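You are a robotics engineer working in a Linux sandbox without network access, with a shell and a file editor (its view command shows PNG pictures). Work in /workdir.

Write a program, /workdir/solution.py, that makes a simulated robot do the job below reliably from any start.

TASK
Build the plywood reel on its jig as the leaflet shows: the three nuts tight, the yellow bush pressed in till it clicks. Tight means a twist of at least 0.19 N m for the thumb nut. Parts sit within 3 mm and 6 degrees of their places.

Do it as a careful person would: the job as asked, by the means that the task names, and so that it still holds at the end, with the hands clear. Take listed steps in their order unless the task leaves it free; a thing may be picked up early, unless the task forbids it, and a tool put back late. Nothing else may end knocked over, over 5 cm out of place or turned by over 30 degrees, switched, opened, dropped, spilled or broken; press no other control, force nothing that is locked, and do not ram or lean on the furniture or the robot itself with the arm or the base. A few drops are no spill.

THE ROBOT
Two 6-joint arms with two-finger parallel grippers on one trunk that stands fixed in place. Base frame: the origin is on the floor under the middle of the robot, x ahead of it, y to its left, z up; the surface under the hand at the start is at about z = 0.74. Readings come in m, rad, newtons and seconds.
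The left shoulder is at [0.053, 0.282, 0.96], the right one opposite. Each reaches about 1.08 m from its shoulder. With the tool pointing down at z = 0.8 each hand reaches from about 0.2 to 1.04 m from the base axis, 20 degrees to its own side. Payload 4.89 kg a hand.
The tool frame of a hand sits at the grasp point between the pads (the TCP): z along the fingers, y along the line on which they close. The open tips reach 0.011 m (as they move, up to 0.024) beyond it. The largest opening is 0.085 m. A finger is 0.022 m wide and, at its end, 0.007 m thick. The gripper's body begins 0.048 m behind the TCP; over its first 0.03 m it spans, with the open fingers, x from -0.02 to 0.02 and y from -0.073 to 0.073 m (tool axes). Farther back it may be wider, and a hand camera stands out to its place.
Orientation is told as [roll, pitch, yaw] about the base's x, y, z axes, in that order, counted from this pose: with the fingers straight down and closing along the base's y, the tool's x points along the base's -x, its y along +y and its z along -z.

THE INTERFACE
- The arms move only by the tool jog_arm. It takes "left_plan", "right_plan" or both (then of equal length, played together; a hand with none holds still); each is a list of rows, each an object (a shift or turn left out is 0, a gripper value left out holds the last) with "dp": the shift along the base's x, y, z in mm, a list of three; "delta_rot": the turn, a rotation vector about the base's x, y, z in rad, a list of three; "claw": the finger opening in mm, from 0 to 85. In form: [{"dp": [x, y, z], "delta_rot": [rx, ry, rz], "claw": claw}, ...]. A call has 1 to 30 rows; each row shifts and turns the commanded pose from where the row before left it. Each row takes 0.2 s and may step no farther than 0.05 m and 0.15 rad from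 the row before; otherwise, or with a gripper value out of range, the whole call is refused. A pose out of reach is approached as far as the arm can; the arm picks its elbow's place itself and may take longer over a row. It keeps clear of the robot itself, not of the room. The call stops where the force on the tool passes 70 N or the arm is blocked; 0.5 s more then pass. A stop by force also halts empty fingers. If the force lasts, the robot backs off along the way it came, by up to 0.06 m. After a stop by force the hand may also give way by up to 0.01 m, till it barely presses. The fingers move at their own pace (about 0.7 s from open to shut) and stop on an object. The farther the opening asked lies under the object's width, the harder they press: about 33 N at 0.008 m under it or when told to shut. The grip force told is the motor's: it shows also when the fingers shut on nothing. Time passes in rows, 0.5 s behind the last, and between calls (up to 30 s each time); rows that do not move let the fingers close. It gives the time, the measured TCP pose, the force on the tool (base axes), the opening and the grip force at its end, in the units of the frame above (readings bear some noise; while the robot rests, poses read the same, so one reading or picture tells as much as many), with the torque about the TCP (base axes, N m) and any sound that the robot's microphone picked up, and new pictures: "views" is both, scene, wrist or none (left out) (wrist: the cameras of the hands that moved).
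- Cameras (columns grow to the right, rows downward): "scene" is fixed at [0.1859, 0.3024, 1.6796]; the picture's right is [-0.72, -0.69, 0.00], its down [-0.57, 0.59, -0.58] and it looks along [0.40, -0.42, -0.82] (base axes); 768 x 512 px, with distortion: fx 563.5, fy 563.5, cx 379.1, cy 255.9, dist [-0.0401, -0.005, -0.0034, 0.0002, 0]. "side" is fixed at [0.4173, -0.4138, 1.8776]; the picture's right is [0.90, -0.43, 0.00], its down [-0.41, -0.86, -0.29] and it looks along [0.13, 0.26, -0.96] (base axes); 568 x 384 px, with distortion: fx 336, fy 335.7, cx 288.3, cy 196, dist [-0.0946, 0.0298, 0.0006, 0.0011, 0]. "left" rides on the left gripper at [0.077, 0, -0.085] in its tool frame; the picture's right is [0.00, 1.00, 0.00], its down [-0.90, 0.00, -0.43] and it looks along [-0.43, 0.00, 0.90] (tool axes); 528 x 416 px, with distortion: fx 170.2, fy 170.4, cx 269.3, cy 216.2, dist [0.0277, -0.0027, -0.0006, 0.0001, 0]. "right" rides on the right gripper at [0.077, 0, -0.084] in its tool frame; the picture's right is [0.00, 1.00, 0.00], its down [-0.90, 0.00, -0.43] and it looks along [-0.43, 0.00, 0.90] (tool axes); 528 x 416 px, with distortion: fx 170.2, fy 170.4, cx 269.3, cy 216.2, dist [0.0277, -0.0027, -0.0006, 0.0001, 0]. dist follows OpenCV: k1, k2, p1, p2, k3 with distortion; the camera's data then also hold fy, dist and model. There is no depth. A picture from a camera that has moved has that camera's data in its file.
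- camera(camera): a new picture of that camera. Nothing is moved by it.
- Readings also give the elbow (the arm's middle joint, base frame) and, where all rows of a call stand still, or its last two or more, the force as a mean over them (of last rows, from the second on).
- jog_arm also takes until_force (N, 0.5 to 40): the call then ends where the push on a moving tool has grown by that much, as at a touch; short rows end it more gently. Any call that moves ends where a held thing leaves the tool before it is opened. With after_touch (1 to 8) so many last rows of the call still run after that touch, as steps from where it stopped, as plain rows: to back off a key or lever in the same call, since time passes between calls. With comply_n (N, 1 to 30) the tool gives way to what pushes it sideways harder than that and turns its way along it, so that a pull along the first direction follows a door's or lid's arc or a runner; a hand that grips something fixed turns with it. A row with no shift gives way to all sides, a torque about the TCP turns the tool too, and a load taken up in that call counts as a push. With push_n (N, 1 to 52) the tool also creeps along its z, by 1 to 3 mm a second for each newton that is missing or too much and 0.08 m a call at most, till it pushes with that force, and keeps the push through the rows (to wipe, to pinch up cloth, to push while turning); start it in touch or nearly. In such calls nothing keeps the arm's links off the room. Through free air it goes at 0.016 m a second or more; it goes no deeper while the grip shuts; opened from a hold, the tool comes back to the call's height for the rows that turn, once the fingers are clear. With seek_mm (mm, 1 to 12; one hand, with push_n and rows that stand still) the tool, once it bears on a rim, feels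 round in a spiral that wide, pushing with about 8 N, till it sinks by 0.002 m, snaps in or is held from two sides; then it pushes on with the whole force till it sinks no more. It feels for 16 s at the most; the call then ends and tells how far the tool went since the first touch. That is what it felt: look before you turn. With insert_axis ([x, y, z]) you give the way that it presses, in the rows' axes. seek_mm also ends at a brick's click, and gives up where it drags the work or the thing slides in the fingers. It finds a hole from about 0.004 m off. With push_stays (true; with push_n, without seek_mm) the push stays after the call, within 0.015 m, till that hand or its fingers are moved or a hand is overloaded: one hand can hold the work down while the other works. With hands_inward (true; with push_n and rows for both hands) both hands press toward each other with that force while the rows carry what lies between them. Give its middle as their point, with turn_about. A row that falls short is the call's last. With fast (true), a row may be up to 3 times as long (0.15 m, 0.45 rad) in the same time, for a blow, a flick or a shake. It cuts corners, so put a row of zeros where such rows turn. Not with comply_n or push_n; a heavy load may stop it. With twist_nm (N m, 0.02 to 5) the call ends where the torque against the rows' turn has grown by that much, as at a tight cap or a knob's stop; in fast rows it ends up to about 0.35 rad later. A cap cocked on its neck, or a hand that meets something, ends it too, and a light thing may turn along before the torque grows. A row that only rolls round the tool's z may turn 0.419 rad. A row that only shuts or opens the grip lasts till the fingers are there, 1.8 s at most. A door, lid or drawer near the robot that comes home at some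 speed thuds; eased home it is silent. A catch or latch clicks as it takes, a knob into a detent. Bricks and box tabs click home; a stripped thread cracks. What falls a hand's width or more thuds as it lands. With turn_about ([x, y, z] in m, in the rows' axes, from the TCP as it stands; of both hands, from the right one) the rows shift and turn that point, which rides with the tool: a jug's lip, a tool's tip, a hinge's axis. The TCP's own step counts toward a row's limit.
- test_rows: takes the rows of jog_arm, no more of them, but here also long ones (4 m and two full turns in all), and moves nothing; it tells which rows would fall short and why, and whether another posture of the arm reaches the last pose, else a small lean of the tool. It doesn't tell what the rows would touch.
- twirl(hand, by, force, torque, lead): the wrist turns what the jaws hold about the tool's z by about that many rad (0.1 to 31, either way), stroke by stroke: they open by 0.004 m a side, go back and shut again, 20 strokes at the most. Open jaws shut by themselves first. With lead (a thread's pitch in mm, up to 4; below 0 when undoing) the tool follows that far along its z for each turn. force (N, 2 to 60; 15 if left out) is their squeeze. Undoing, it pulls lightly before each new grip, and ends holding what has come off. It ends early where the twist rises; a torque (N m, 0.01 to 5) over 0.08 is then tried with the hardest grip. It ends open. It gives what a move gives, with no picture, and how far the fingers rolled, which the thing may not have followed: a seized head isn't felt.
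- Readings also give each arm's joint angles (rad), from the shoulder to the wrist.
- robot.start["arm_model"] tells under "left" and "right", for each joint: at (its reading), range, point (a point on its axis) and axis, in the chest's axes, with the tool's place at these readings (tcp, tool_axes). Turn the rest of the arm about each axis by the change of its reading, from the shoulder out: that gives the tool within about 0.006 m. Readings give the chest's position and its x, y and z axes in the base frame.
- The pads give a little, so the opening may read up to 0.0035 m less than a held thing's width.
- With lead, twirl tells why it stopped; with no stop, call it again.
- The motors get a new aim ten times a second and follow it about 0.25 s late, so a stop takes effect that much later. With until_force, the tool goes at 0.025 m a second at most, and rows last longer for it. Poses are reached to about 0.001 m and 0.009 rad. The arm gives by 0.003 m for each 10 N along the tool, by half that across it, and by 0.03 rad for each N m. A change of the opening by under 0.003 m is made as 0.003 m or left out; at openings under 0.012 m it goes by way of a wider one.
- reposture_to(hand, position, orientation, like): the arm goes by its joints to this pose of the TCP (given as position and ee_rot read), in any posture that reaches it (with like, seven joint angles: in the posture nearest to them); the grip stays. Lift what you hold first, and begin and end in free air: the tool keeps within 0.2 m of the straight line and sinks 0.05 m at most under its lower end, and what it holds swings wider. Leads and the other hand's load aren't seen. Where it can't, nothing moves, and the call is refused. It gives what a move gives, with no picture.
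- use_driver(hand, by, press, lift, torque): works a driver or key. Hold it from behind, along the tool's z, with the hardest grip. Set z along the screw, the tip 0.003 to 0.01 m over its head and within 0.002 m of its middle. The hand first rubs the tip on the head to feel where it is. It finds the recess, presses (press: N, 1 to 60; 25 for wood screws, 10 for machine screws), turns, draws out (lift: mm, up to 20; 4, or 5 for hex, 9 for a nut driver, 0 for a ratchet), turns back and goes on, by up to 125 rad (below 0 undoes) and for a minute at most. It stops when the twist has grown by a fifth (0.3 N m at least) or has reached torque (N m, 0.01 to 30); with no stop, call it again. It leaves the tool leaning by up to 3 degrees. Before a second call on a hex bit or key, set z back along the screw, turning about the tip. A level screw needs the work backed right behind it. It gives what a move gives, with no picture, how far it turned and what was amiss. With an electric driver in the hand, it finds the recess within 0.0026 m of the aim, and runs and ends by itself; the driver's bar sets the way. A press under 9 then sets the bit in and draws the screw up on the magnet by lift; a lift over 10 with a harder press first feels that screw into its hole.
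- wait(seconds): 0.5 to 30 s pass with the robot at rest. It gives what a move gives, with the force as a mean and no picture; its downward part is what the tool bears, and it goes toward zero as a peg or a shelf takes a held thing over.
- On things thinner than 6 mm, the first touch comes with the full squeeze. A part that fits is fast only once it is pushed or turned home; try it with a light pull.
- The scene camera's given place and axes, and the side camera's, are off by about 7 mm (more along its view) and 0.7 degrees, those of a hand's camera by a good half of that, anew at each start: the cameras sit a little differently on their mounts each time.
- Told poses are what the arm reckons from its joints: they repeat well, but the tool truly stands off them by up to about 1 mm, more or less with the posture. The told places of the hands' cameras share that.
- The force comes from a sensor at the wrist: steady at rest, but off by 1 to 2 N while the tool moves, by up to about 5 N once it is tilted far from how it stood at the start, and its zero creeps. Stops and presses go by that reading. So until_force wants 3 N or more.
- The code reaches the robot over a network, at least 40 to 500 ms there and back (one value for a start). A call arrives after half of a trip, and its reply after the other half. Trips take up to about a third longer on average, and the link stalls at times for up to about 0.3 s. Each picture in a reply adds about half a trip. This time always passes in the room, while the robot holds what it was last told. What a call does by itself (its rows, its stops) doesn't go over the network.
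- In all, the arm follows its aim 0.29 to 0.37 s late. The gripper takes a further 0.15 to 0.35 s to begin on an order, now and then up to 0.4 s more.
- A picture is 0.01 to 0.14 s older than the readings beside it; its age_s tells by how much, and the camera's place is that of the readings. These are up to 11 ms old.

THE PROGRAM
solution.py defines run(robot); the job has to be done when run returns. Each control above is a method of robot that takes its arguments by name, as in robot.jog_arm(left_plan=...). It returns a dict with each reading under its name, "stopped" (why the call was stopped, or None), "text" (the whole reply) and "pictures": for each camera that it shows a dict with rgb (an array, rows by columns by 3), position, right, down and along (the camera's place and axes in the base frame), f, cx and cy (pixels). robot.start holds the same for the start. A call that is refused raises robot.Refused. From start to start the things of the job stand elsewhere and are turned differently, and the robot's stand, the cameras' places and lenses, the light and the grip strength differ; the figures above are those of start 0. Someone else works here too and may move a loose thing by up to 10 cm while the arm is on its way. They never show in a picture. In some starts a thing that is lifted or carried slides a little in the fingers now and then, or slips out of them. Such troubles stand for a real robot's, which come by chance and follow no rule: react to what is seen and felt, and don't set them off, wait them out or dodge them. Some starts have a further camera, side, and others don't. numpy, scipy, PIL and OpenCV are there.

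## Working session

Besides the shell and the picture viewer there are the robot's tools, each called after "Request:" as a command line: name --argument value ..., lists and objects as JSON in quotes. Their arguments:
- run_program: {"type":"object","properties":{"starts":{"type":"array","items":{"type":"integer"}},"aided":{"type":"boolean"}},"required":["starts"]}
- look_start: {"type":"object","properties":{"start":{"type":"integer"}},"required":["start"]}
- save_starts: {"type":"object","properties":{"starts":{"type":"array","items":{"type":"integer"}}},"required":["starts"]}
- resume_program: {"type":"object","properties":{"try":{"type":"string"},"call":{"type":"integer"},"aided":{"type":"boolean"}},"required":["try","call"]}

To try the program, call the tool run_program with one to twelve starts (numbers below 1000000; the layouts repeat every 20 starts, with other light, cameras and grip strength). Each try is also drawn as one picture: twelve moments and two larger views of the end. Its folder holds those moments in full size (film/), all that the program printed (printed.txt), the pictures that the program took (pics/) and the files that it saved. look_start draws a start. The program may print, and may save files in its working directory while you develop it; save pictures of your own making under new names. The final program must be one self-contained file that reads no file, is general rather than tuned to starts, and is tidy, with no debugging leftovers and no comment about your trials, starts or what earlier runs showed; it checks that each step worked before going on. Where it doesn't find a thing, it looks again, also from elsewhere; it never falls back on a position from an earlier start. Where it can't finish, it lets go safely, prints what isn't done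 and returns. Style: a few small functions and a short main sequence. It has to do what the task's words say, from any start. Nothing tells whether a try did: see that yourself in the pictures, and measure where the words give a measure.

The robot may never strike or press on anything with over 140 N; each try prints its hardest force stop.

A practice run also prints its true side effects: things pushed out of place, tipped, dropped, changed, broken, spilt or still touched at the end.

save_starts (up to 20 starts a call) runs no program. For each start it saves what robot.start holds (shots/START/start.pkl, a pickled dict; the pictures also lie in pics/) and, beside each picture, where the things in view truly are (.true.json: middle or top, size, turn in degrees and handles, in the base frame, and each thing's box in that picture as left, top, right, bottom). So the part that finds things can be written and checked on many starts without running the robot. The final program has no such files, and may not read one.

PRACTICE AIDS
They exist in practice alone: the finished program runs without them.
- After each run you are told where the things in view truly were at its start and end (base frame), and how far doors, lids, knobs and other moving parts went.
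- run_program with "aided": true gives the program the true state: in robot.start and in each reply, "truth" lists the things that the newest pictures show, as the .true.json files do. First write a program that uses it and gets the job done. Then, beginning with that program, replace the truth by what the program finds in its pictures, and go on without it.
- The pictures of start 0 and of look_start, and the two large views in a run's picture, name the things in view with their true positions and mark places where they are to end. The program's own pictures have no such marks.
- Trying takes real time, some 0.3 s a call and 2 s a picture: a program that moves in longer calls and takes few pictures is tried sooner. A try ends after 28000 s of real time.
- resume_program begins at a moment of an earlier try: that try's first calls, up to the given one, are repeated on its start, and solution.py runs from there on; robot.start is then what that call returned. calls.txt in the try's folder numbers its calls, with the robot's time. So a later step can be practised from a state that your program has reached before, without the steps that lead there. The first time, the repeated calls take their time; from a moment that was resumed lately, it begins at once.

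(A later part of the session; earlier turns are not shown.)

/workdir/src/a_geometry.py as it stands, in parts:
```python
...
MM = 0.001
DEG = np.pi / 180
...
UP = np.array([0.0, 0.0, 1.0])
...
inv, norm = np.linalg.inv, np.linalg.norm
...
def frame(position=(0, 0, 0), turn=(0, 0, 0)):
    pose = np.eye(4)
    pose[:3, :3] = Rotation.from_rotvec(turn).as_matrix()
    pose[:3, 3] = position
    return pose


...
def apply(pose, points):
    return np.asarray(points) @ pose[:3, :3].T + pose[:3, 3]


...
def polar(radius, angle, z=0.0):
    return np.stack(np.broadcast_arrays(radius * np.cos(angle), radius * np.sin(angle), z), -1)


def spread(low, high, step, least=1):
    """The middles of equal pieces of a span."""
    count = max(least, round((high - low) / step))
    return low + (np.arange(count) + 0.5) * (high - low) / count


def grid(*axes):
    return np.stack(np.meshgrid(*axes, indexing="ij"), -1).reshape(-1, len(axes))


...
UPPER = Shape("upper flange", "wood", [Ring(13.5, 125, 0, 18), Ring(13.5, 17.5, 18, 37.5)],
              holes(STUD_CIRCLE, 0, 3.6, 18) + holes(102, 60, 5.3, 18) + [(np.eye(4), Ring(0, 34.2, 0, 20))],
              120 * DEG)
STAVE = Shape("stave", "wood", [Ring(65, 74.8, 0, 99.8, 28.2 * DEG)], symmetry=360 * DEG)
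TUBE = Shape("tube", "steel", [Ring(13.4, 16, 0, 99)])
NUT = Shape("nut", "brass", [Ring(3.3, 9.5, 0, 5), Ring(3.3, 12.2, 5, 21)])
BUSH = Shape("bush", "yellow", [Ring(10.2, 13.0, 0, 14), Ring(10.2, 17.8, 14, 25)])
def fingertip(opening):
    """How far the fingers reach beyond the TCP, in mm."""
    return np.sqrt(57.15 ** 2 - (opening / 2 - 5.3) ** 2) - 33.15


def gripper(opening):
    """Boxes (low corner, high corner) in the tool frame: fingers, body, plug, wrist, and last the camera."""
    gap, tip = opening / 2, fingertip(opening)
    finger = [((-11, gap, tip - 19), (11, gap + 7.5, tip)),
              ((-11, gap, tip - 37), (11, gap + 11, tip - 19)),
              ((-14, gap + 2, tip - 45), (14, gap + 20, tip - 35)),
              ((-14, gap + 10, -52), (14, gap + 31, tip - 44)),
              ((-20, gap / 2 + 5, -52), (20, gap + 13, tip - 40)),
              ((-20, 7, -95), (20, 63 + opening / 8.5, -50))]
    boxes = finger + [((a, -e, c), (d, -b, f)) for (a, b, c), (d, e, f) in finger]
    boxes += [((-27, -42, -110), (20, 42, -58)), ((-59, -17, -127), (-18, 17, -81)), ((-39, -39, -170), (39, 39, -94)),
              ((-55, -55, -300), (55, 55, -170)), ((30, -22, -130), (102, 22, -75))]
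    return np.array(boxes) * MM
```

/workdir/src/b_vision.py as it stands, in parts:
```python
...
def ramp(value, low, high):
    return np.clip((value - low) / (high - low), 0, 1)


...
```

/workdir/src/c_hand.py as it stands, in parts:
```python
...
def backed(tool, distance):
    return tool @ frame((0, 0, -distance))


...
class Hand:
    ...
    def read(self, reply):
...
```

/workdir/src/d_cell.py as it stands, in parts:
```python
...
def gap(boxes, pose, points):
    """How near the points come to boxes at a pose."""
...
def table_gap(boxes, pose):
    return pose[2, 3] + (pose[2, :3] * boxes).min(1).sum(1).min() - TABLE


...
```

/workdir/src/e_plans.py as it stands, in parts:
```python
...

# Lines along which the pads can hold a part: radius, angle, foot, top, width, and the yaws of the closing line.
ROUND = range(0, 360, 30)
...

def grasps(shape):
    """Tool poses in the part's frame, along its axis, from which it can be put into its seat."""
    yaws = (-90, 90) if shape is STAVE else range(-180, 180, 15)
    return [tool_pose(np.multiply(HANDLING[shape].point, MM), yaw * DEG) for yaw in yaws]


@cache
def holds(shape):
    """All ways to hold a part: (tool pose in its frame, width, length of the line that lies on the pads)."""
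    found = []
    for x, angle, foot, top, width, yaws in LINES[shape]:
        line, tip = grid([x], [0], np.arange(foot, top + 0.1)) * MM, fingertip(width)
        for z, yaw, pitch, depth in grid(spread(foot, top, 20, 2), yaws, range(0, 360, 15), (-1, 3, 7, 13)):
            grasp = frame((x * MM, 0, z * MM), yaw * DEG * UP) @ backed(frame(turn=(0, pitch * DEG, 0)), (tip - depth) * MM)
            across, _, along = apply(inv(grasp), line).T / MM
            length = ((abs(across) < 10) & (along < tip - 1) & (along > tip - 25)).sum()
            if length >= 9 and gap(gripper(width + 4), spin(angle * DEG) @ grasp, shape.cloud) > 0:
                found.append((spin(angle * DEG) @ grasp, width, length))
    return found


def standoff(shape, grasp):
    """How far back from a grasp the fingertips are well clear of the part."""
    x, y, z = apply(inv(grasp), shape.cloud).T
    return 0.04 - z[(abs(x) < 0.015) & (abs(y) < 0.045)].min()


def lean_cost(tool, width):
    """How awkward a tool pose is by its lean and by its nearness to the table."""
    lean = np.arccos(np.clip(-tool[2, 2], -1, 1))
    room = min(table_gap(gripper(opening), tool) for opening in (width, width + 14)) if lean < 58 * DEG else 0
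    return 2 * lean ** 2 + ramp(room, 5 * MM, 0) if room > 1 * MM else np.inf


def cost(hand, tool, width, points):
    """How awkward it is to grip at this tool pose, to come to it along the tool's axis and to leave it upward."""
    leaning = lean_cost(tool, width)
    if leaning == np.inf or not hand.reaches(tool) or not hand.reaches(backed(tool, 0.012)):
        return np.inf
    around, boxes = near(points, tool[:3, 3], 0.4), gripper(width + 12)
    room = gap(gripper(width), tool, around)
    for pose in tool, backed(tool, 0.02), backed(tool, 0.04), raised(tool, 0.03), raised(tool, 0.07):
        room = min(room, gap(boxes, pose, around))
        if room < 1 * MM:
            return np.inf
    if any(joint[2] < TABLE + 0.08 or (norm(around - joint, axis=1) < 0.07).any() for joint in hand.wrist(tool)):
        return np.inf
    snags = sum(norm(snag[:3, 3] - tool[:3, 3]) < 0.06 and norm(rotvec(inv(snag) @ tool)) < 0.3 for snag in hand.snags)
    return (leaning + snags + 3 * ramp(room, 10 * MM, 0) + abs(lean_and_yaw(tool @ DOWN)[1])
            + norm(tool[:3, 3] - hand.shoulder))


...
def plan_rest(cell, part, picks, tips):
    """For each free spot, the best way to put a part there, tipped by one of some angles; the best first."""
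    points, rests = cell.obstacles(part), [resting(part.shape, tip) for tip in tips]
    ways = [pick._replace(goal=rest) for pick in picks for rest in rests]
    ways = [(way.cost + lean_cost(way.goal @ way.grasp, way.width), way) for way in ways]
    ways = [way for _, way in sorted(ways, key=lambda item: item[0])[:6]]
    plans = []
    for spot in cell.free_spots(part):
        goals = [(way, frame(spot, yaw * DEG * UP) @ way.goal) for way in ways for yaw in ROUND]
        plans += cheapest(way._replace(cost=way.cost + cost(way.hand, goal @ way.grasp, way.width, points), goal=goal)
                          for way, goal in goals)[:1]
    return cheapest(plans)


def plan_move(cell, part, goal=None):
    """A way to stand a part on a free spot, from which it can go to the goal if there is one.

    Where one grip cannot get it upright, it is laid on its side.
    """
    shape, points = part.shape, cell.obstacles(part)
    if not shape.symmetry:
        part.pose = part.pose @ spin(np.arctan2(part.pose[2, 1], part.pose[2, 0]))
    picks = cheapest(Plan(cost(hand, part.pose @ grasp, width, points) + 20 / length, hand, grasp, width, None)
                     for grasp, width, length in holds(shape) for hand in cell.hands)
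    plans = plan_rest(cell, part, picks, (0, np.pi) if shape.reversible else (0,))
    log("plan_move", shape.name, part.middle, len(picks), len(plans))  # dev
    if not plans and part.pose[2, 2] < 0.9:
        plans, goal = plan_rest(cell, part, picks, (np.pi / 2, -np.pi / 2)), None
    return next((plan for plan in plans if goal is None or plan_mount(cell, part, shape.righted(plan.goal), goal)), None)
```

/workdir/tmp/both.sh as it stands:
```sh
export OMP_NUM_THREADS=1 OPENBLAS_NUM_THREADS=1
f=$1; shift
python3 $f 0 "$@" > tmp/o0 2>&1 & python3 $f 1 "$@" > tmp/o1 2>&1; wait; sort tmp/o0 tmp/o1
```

```bash
cd /workdir && python3 - <<'EOF'
p='src/e_plans.py'; s=open(p).read()
i=s.index("# Lines along which"); j=s.index("def grasps")
s=s[:i]+'''# Lines along a part (radius, angle, foot, top) on whose two sides the pads can hold it: how wide it is
# there, at which yaws they close, and how far askew they may be.
Line = namedtuple("Line", "radius angle foot top width yaws skews", defaults=[range(0, 360, 30), [0]])
LINES = {UPPER: [Line(0, 0, 20, 37.5, 35)], TUBE: [Line(0, 0, 0, 99, 32)], NUT: [Line(0, 0, 5, 21, 24.5)],
         BUSH: [Line(0, 0, 14, 25, 35.5), Line(0, 0, 0, 14, 26)],
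         STAVE: [Line(65.9, 0, 0, 99.8, 70.7, (0, 180), (-16, -8, 0, 8, 16)),
                 *[Line(69.5, angle, 0, 99.8, 11, (90, 270)) for angle in (-21, 0, 21)]]}


'''+s[j:]
i=s.index("@cache\ndef holds"); j=s.index("def standoff")
s=s[:i]+'''@cache
def holds(shape):
    """All ways to hold a part: (tool pose in its frame, width, how weak the hold is)."""
    found = []
    for line in LINES[shape]:
        tip, boxes = fingertip(line.width), gripper(line.width + 4)
        sides = grid([0], [-line.width / 2, line.width / 2], np.arange(line.foot, line.top + 0.1)) * MM
        for z, yaw, skew, pitch, depth in grid(spread(line.foot, line.top, 24, 2), line.yaws, line.skews,
                                               range(0, 360, 15), (-3, -1, 1, 3, 5, 8, 13)):
            axis = frame(polar(line.radius * MM, line.angle * DEG), (line.angle + yaw) * DEG * UP)
            grasp = backed(frame(z * MM * UP, skew * DEG * UP) @ frame(turn=(0, pitch * DEG, 0)), (tip - depth) * MM)
            across, _, along = apply(inv(grasp), sides).T / MM
            lengths = ((abs(across) < 10) & (along < tip - 1) & (along > tip - 25)).reshape(2, -1).sum(1)
            if lengths.min() >= 4 and lengths.max() >= 9 and gap(boxes, axis @ grasp, shape.cloud) > 0:
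                found.append((axis @ grasp, line.width, 20 / lengths.mean() + abs(skew) / 20 + ramp(depth, 6, -3)))
    return found


'''+s[j:]
s=s.replace('''    room = min(table_gap(gripper(opening), tool) for opening in (width, width + 14)) if lean < 58 * DEG else 0
    return 2 * lean ** 2 + ramp(room, 5 * MM, 0) if room > 1 * MM else np.inf
''','''    room = table_gap(gripper(width), tool) if lean < 80 * DEG else -1
    return 1.5 * lean ** 2 + ramp(room, 4 * MM, 0) if room > 0 else np.inf
''')
s=s.replace("    room = gap(gripper(width), tool, around)\n","    room = gap(gripper(width), tool, around) + 1 * MM\n")
s=s.replace('''+ 20 / length, hand, grasp, width, None)
                     for grasp, width, length in holds''','''+ weakness, hand, grasp, width, None)
                     for grasp, width, weakness in holds''')
s=s.replace("for yaw in ROUND]","for yaw in range(0, 360, 30)]")
open(p,'w').write(s)
p='src/a_geometry.py'; s=open(p).read()
s=s.replace("def gripper(opening):","@cache\ndef gripper(opening):")
open(p,'w').write(s)
EOF
timeout 575 sh tmp/both.sh tmp/e6.py
```

```text
81 1 stave [0.56 0.03 0.81] [-0.34 -0.03  0.94] move left c4.1 w11 lean 20>0 to [0.46 0.41 0.79] up 1.0 picks 1462 plans 50 0+34s
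81 1 stave [0.66 0.03 0.77] [-0.99 -0.13  0.01] move left c8.3 w71 lean 31>60 to [0.55 0.46 0.79] up -1.0 picks 128 plans 50 0+14s
82 0 stave [0.76 0.3  0.79] [-0.37 -0.04  0.93] direct left c5.8 w11 lean 22>0 0+0s
82 0 stave [0.78 0.22 0.76] [-0.89 -0.46  0.01] move left c5.5 w11 lean 50>60 to [0.55 0.5  0.79] up -1.0 picks 2 plans 24 0+4s
82 1 stave [0.6  0.18 0.76] [-0.95  0.03  0.3 ] move left c7.5 w71 lean 3>75 to [0.55 0.5  0.79] up 1.0 picks 300 plans 16 0+10s
82 2 nut [ 0.7  -0.01  0.88] [-0.01 -0.05  1.  ] direct left c3.2 w24 lean 3>0 1+0s
82 4 nut [0.6  0.03 0.88] [-0.03 -0.05  1.  ] direct left c3.2 w24 lean 3>0 1+0s
82 5 bush [0.84 0.41 0.75] [ 0.02  0.   -1.  ] NONE picks 125 plans 0 0+5s
83 0 tube [ 0.62 -0.01  0.81] [0.09 0.12 0.99] direct right c2.5 w32 lean 9>0 1+0s
83 1 stave [0.77 0.03 0.76] [-0.94  0.15  0.32] move left c5.5 w71 lean 9>75 to [0.51 0.5  0.79] up 1.0 picks 206 plans 32 0+16s
83 2 stave [0.45 0.15 0.75] [1.   0.01 0.  ] move left c7.2 w71 lean 30>60 to [0.55 0.5  0.79] up -1.0 picks 128 plans 39 0+8s
83 3 upper flange [ 0.64 -0.16  0.82] [0.   0.52 0.86] direct right c1.8 w35 lean 31>0 1+0s
83 4 bush [0.64 0.03 0.77] [ 0.03 -0.    1.  ] NONE picks 0 plans 0 0+11s
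83 4 stave [0.56 0.04 0.81] [-0.3   0.02  0.95] NONE picks 684 plans 50 0+36s
87 1 stave [ 0.78 -0.25  0.77] [-0.95 -0.28  0.14] move right c8.2 w11 lean 58>45 to [ 0.55 -0.35  0.79] up 1.0 picks 37 plans 48 0+13s
87 1 tube [ 0.69 -0.19  0.78] [ 1.   -0.    0.01] move right c6.8 w32 lean 29>60 to [ 0.55 -0.35  0.79] up 1.0 picks 49 plans 34 0+18s
87 2 stave [ 0.67 -0.14  0.8 ] [-0.8  -0.07  0.6 ] move right c5.5 w11 lean 53>0 to [ 0.55 -0.35  0.79] up 1.0 picks 208 plans 28 0+18s
87 3 stave [ 0.78 -0.13  0.77] [-0.99  0.14  0.02] move left c9.6 w71 lean 18>15 to [0.55 0.37 0.75] up 0.0 picks 6 plans 0 0+5s
87 4 stave [0.82 0.29 0.75] [-0.99 -0.12  0.01] move left c7.3 w71 lean 30>60 to [0.55 0.32 0.79] up 1.0 picks 45 plans 30 0+3s
87 5 stave [0.74 0.05 0.77] [-0.99  0.12  0.01] move left c5.7 w71 lean 30>60 to [0.55 0.32 0.79] up 1.0 picks 242 plans 48 0+13s
87 6 upper flange [ 0.71 -0.27  0.83] [-0.29  0.56  0.78] direct right c2.2 w35 lean 39>0 1+0s
88 0 stave [ 0.77 -0.03  0.81] [ 0.02 -0.    1.  ] move right c3.7 w11 lean 1>0 to [ 0.6  -0.49  0.79] up 1.0 picks 358 plans 28 0+14s
88 1 stave [0.74 0.02 0.77] [-0.99 -0.12  0.  ] move left c8.6 w71 lean 45>45 to [0.6  0.41 0.79] up -1.0 picks 29 plans 47 0+9s
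95 0 tube [0.78 0.02 0.81] [-0.    0.01  1.  ] direct right c2.2 w32 lean 0>0 0+0s
95 1 stave [0.77 0.19 0.79] [0.41 0.01 0.91] direct right c6.1 w11 lean 24>0 0+0s
95 1 stave [0.86 0.2  0.79] [-0.37 -0.04  0.93] NONE picks 181 plans 14 0+7s
95 2 stave [0.68 0.06 0.76] [0.96 0.08 0.28] move right c7.5 w71 lean 46>60 to [ 0.64 -0.44  0.79] up -1.0 picks 316 plans 41 0+8s
95 3 stave [0.69 0.05 0.79] [-0.95  0.17  0.26] move right c5.7 w71 lean 46>60 to [ 0.64 -0.44  0.79] up -1.0 picks 605 plans 44 0+14s
95 3 stave [0.81 0.21 0.78] [0.83 0.56 0.  ] NONE picks 0 plans 0 0+3s
```

```bash
cd /workdir && ls -la src tmp | head -100 && wc -l src/*.py
```

```text
src:
total 84
drwxr-xr-x 2 agent agent  4096 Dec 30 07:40 .
drwxr-xr-x 8 agent agent  4096 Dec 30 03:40 ..
-rw-r--r-- 1 agent agent  8071 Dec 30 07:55 a_geometry.py
-rw-r--r-- 1 agent agent 16947 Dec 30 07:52 b_vision.py
-rw-r--r-- 1 agent agent  6778 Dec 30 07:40 c_hand.py
-rw-r--r-- 1 agent agent 14492 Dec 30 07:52 d_cell.py
-rw-r--r-- 1 agent agent  6494 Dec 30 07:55 e_plans.py
-rw-r--r-- 1 agent agent 12260 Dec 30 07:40 f_steps.py
-rw-r--r-- 1 agent agent  3352 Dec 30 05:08 z_dev.py

tmp:
total 8400
drwxr-xr-x 3 agent agent    4096 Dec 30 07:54 .
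drwxr-xr-x 8 agent agent    4096 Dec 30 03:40 ..
-rw-r--r-- 1 agent agent 4703043 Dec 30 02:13 all_scene.png
-rw-r--r-- 1 agent agent     152 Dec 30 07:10 both.sh
-rw-r--r-- 1 agent agent     252 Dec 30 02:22 calR.pkl
-rw-r--r-- 1 agent agent     800 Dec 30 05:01 calls.py
-rw-r--r-- 1 agent agent    1327 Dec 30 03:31 col.py
-rw-r--r-- 1 agent agent    1379 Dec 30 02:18 devarm.py
-rw-r--r-- 1 agent agent     893 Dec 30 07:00 ds.py
-rw-r--r-- 1 agent agent     774 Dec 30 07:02 e1.py
-rw-r--r-- 1 agent agent    1050 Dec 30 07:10 e2.py
-rw-r--r-- 1 agent agent    1673 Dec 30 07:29 e3.py
-rw-r--r-- 1 agent agent     717 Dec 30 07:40 e4.py
-rw-r--r-- 1 agent agent    1179 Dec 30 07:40 e5.py
-rw-r--r-- 1 agent agent    1255 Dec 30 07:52 e6.py
-rw-r--r-- 1 agent agent    1701 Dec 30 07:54 e7.py
-rw-r--r-- 1 agent agent    1491 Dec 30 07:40 ev.py
-rw-r--r-- 1 agent agent    4324 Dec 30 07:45 fallen0.pkl
-rw-r--r-- 1 agent agent    9163 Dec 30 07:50 fallen1.pkl
-rw-r--r-- 1 agent agent     669 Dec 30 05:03 g.py
-rw-r--r-- 1 agent agent    2315 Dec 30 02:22 g1.py
-rw-r--r-- 1 agent agent    1932 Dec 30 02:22 g2.py
-rw-r--r-- 1 agent agent     922 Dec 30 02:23 g3.py
-rw-r--r-- 1 agent agent    1095 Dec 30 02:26 g4.py
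-rw-r--r-- 1 agent agent    1575 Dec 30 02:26 g5.py
-rw-r--r-- 1 agent agent    5437 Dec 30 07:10 hunt.py
-rw-r--r-- 1 agent agent 2190933 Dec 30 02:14 leaf.png
-rw-r--r-- 1 agent agent 1471610 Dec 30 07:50 m.png
-rw-r--r-- 1 agent agent     822 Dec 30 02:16 mont.py
-rw-r--r-- 1 agent agent    1685 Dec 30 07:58 o0
-rw-r--r-- 1 agent agent    1472 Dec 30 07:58 o1
-rw-r--r-- 1 agent agent    6155 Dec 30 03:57 off.py
-rw-r--r-- 1 agent agent    1044 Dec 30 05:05 slides.py
drwxr-xr-x 2 agent agent    4096 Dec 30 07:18 src_ctx3
-rw-r--r-- 1 agent agent     664 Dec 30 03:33 t1.py
-rw-r--r-- 1 agent agent     530 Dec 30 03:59 t10.py
-rw-r--r-- 1 agent agent    1767 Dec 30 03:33 t2.py
-rw-r--r-- 1 agent agent     513 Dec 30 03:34 t3.py
-rw-r--r-- 1 agent agent    1414 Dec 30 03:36 t4.py
-rw-r--r-- 1 agent agent     887 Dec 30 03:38 t5.py
-rw-r--r-- 1 agent agent    1205 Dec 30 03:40 t6.py
-rw-r--r-- 1 agent agent     475 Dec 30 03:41 t7.py
-rw-r--r-- 1 agent agent     192 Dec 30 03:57 t8.py
-rw-r--r-- 1 agent agent     611 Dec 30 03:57 t9.py
-rw-r--r-- 1 agent agent    2100 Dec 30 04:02 t_bush.py
-rw-r--r-- 1 agent agent     867 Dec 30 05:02 t_grip.py
-rw-r--r-- 1 agent agent    2311 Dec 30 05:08 t_mess.py
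-rw-r--r-- 1 agent agent     684 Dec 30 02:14 tab.py
-rw-r--r-- 1 agent agent     150 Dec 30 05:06 v.py
-rw-r--r-- 1 agent agent     348 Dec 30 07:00 v1.py
-rw-r--r-- 1 agent agent     759 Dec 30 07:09 v2.py
-rw-r--r-- 1 agent agent     792 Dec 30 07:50 v3.py
-rw-r--r-- 1 agent agent     678 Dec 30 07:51 v4.py
-rw-r--r-- 1 agent agent    1275 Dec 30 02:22 vis.py
  175 src/a_geometry.py
  322 src/b_vision.py
  149 src/c_hand.py
  278 src/d_cell.py
  116 src/e_plans.py
  280 src/f_steps.py
   58 src/z_dev.py
 1378 total
```

```bash
cd /workdir && cat src/a_geometry.py
```

```text
"""Builds the plywood reel on its jig: tube, six staves, upper flange, three nuts, bush.

Parts are found with the hand cameras by fitting their edges. Poses are 4 x 4 matrices in
the base frame, in metres; the sizes of parts and gripper are written in millimetres.
"""
from collections import namedtuple
from contextlib import suppress
from copy import copy
from functools import cache, partial

import cv2
import numpy as np
from scipy.spatial.transform import Rotation

MM = 0.001
DEG = np.pi / 180
TABLE = 0.74
UP = np.array([0.0, 0.0, 1.0])
RANDOM = np.random.default_rng(0)
inv, norm = np.linalg.inv, np.linalg.norm


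# ---------------------------------------------------------------- poses and shapes

def frame(position=(0, 0, 0), turn=(0, 0, 0)):
    pose = np.eye(4)
    pose[:3, :3] = Rotation.from_rotvec(turn).as_matrix()
    pose[:3, 3] = position
    return pose


def spin(angle):
    return frame(turn=(0, 0, angle))


def apply(pose, points):
    return np.asarray(points) @ pose[:3, :3].T + pose[:3, 3]


def rotvec(pose):
    return Rotation.from_matrix(pose[:3, :3]).as_rotvec()


def polar(radius, angle, z=0.0):
    return np.stack(np.broadcast_arrays(radius * np.cos(angle), radius * np.sin(angle), z), -1)


def spread(low, high, step, least=1):
    """The middles of equal pieces of a span."""
    count = max(least, round((high - low) / step))
    return low + (np.arange(count) + 0.5) * (high - low) / count


def grid(*axes):
    return np.stack(np.meshgrid(*axes, indexing="ij"), -1).reshape(-1, len(axes))


def block(low, high, step=5 * MM):
    return grid(*[np.linspace(a, b, int(np.ceil((b - a) / step)) + 1) for a, b in zip(low, high)])


Ring = namedtuple("Ring", "inner outer foot top half", defaults=[np.pi])


def outline(ring, z, face):
    """Edge samples round one flat face of a ring: point, that face's normal, the wall's normal."""
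    for radius, side in (ring.inner, -1), (ring.outer, 1):
        if radius:
            angle = spread(-ring.half, ring.half, np.sqrt(0.5 / radius), 12)
            yield polar(radius * MM, angle, z * MM), face * UP, polar(side, angle)
    for side in (-1, 1) if ring.half < np.pi else ():
        radii = spread(ring.inner + 1, ring.outer - 1, 2) * MM
        yield polar(radii, side * ring.half, z * MM), face * UP, polar(1, side * (ring.half + np.pi / 2))


def uprights(ring):
    """Edge samples along a ring's walls: its corners, and facets that show as its silhouette."""
    z = spread(ring.foot + 1, ring.top - 1, np.sqrt(ring.top - ring.foot) / 2) * MM
    for angle in spread(-ring.half, ring.half, 10 * DEG):
        yield polar(ring.outer * MM, angle, z), polar(1, angle - 5 * DEG), polar(1, angle + 5 * DEG)
    for side in (-1, 1) if ring.half < np.pi else ():
        for radius, wall in (ring.inner, -1), (ring.outer, 1):
            angle = side * ring.half
            yield polar(radius * MM, angle, z), polar(wall, angle), polar(1, angle + side * np.pi / 2)


class Shape:
    """A solid made of rings about its z axis, with cuts (pose, ring) let into its top face."""

    def __init__(self, name, colour, rings, cuts=(), symmetry=0.0):
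        self.name, self.colour, self.rings, self.symmetry = name, colour, rings, symmetry
        edges = [edge for ring in rings for edge in
                 (*outline(ring, ring.top, 1), *outline(ring, ring.foot, -1), *uprights(ring))]
        solid = sum(len(edge[0]) for edge in edges)
        edges += [(apply(pose, point), face, -wall @ pose[:3, :3].T)
                  for pose, ring in cuts for point, face, wall in outline(ring, ring.top, 1)]
        point, face, wall = edges = np.hstack([np.broadcast_arrays(*edge) for edge in edges])
        covered = self.contains(point + 0.5 * MM * (face - wall)) & (face[:, 2] != 0)
        hollow = (np.arange(len(point)) >= solid) | ((point * wall).sum(1) < 0) & (rings[0].half == np.pi)
        (self.point, self.face, self.wall), self.hollow = edges[:, ~covered], hollow[~covered]
        self.smooth = (self.face * self.wall).sum(1) > 0.9
        self.along = np.cross(self.face, self.wall)
        self.along /= norm(self.along, axis=1, keepdims=True)
        self.cloud = np.vstack([
            polar(radius * MM, np.linspace(-ring.half, ring.half, int(radius * ring.half / 2) + 2), z * MM)
            for ring in rings
            for radius in np.linspace(ring.inner, ring.outer, int((ring.outer - ring.inner) / 5) + 2)
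            for z in np.linspace(ring.foot, ring.top, int((ring.top - ring.foot) / 7) + 2)])
        self.box = np.array([self.cloud.min(0), self.cloud.max(0)])
        self.middle = self.box.mean(0)
        self.height = self.box[1, 2]
        self.widest = max(rings, key=lambda ring: ring.outer)
        self.flip = frame((0, 0, (self.widest.foot + self.widest.top) * MM), (np.pi, 0, 0))
        self.reversible = len(rings) == 1

    def righted(self, pose):
        """The same pose, with the upper end counted as the top if both ends are alike."""
        return pose @ self.flip if self.reversible and pose[2, 2] < 0 else pose

    def contains(self, points):
        x, y, z = np.moveaxis(points / MM, -1, 0)
        radius, angle = np.hypot(x, y), abs(np.arctan2(y, x))
        return np.any([(ring.inner < radius) & (radius < ring.outer) & (angle <= ring.half)
                       & (ring.foot < z) & (z < ring.top) for ring in self.rings], 0)

    def visible(self, eye):
        """Which edge samples show from an eye in the shape's frame, and which of their two faces do."""
        ray = eye - self.point
        ray /= norm(ray, axis=1, keepdims=True)
        face, wall = (self.face * ray).sum(1) > 0, (self.wall * ray).sum(1) > 0
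        shown = np.flatnonzero(np.where(self.smooth, face != wall, face | wall))
        steps = np.geomspace(1, 90, 14)[:, None, None] * MM
        start = self.point[shown] + 0.3 * MM * (self.face[shown] + self.wall[shown])
        hidden = self.contains(start + steps * ray[shown]).any(0)
        shown = shown[~hidden & (face[shown] | ~self.hollow[shown])]
        return shown, face[shown], wall[shown]


def holes(radius, first, size, z):
    return [(frame(polar(radius * MM, (first + k * 120) * DEG)), Ring(0, size, 0, z)) for k in range(3)]


STUD_CIRCLE = 56
POCKETS = [spin((30 + 60 * k) * DEG) for k in range(6)]
LOWER = Shape("lower flange", "wood", [Ring(16.3, 125, 0, 12)],
              [(pocket, Ring(64.5, 75.6, 0, 12, 28.5 * DEG)) for pocket in POCKETS] + holes(102, 60, 5.3, 12),
              120 * DEG)
UPPER = Shape("upper flange", "wood", [Ring(13.5, 125, 0, 18), Ring(13.5, 17.5, 18, 37.5)],
              holes(STUD_CIRCLE, 0, 3.6, 18) + holes(102, 60, 5.3, 18) + [(np.eye(4), Ring(0, 34.2, 0, 20))],
              120 * DEG)
STAVE = Shape("stave", "wood", [Ring(65, 74.8, 0, 99.8, 28.2 * DEG)], symmetry=360 * DEG)
TUBE = Shape("tube", "steel", [Ring(13.4, 16, 0, 99)])
NUT = Shape("nut", "brass", [Ring(3.3, 9.5, 0, 5), Ring(3.3, 12.2, 5, 21)])
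BUSH = Shape("bush", "yellow", [Ring(10.2, 13.0, 0, 14), Ring(10.2, 17.8, 14, 25)])


def fingertip(opening):
    """How far the fingers reach beyond the TCP, in mm."""
    return np.sqrt(57.15 ** 2 - (opening / 2 - 5.3) ** 2) - 33.15


@cache
def gripper(opening):
    """Boxes (low corner, high corner) in the tool frame: fingers, body, plug, wrist, and last the camera."""
    gap, tip = opening / 2, fingertip(opening)
    finger = [((-11, gap, tip - 19), (11, gap + 7.5, tip)),
              ((-11, gap, tip - 37), (11, gap + 11, tip - 19)),
              ((-14, gap + 2, tip - 45), (14, gap + 20, tip - 35)),
              ((-14, gap + 10, -52), (14, gap + 31, tip - 44)),
              ((-20, gap / 2 + 5, -52), (20, gap + 13, tip - 40)),
              ((-20, 7, -95), (20, 63 + opening / 8.5, -50))]
    boxes = finger + [((a, -e, c), (d, -b, f)) for (a, b, c), (d, e, f) in finger]
    boxes += [((-27, -42, -110), (20, 42, -58)), ((-59, -17, -127), (-18, 17, -81)), ((-39, -39, -170), (39, 39, -94)),
              ((-55, -55, -300), (55, 55, -170)), ((30, -22, -130), (102, 22, -75))]
    return np.array(boxes) * MM
```

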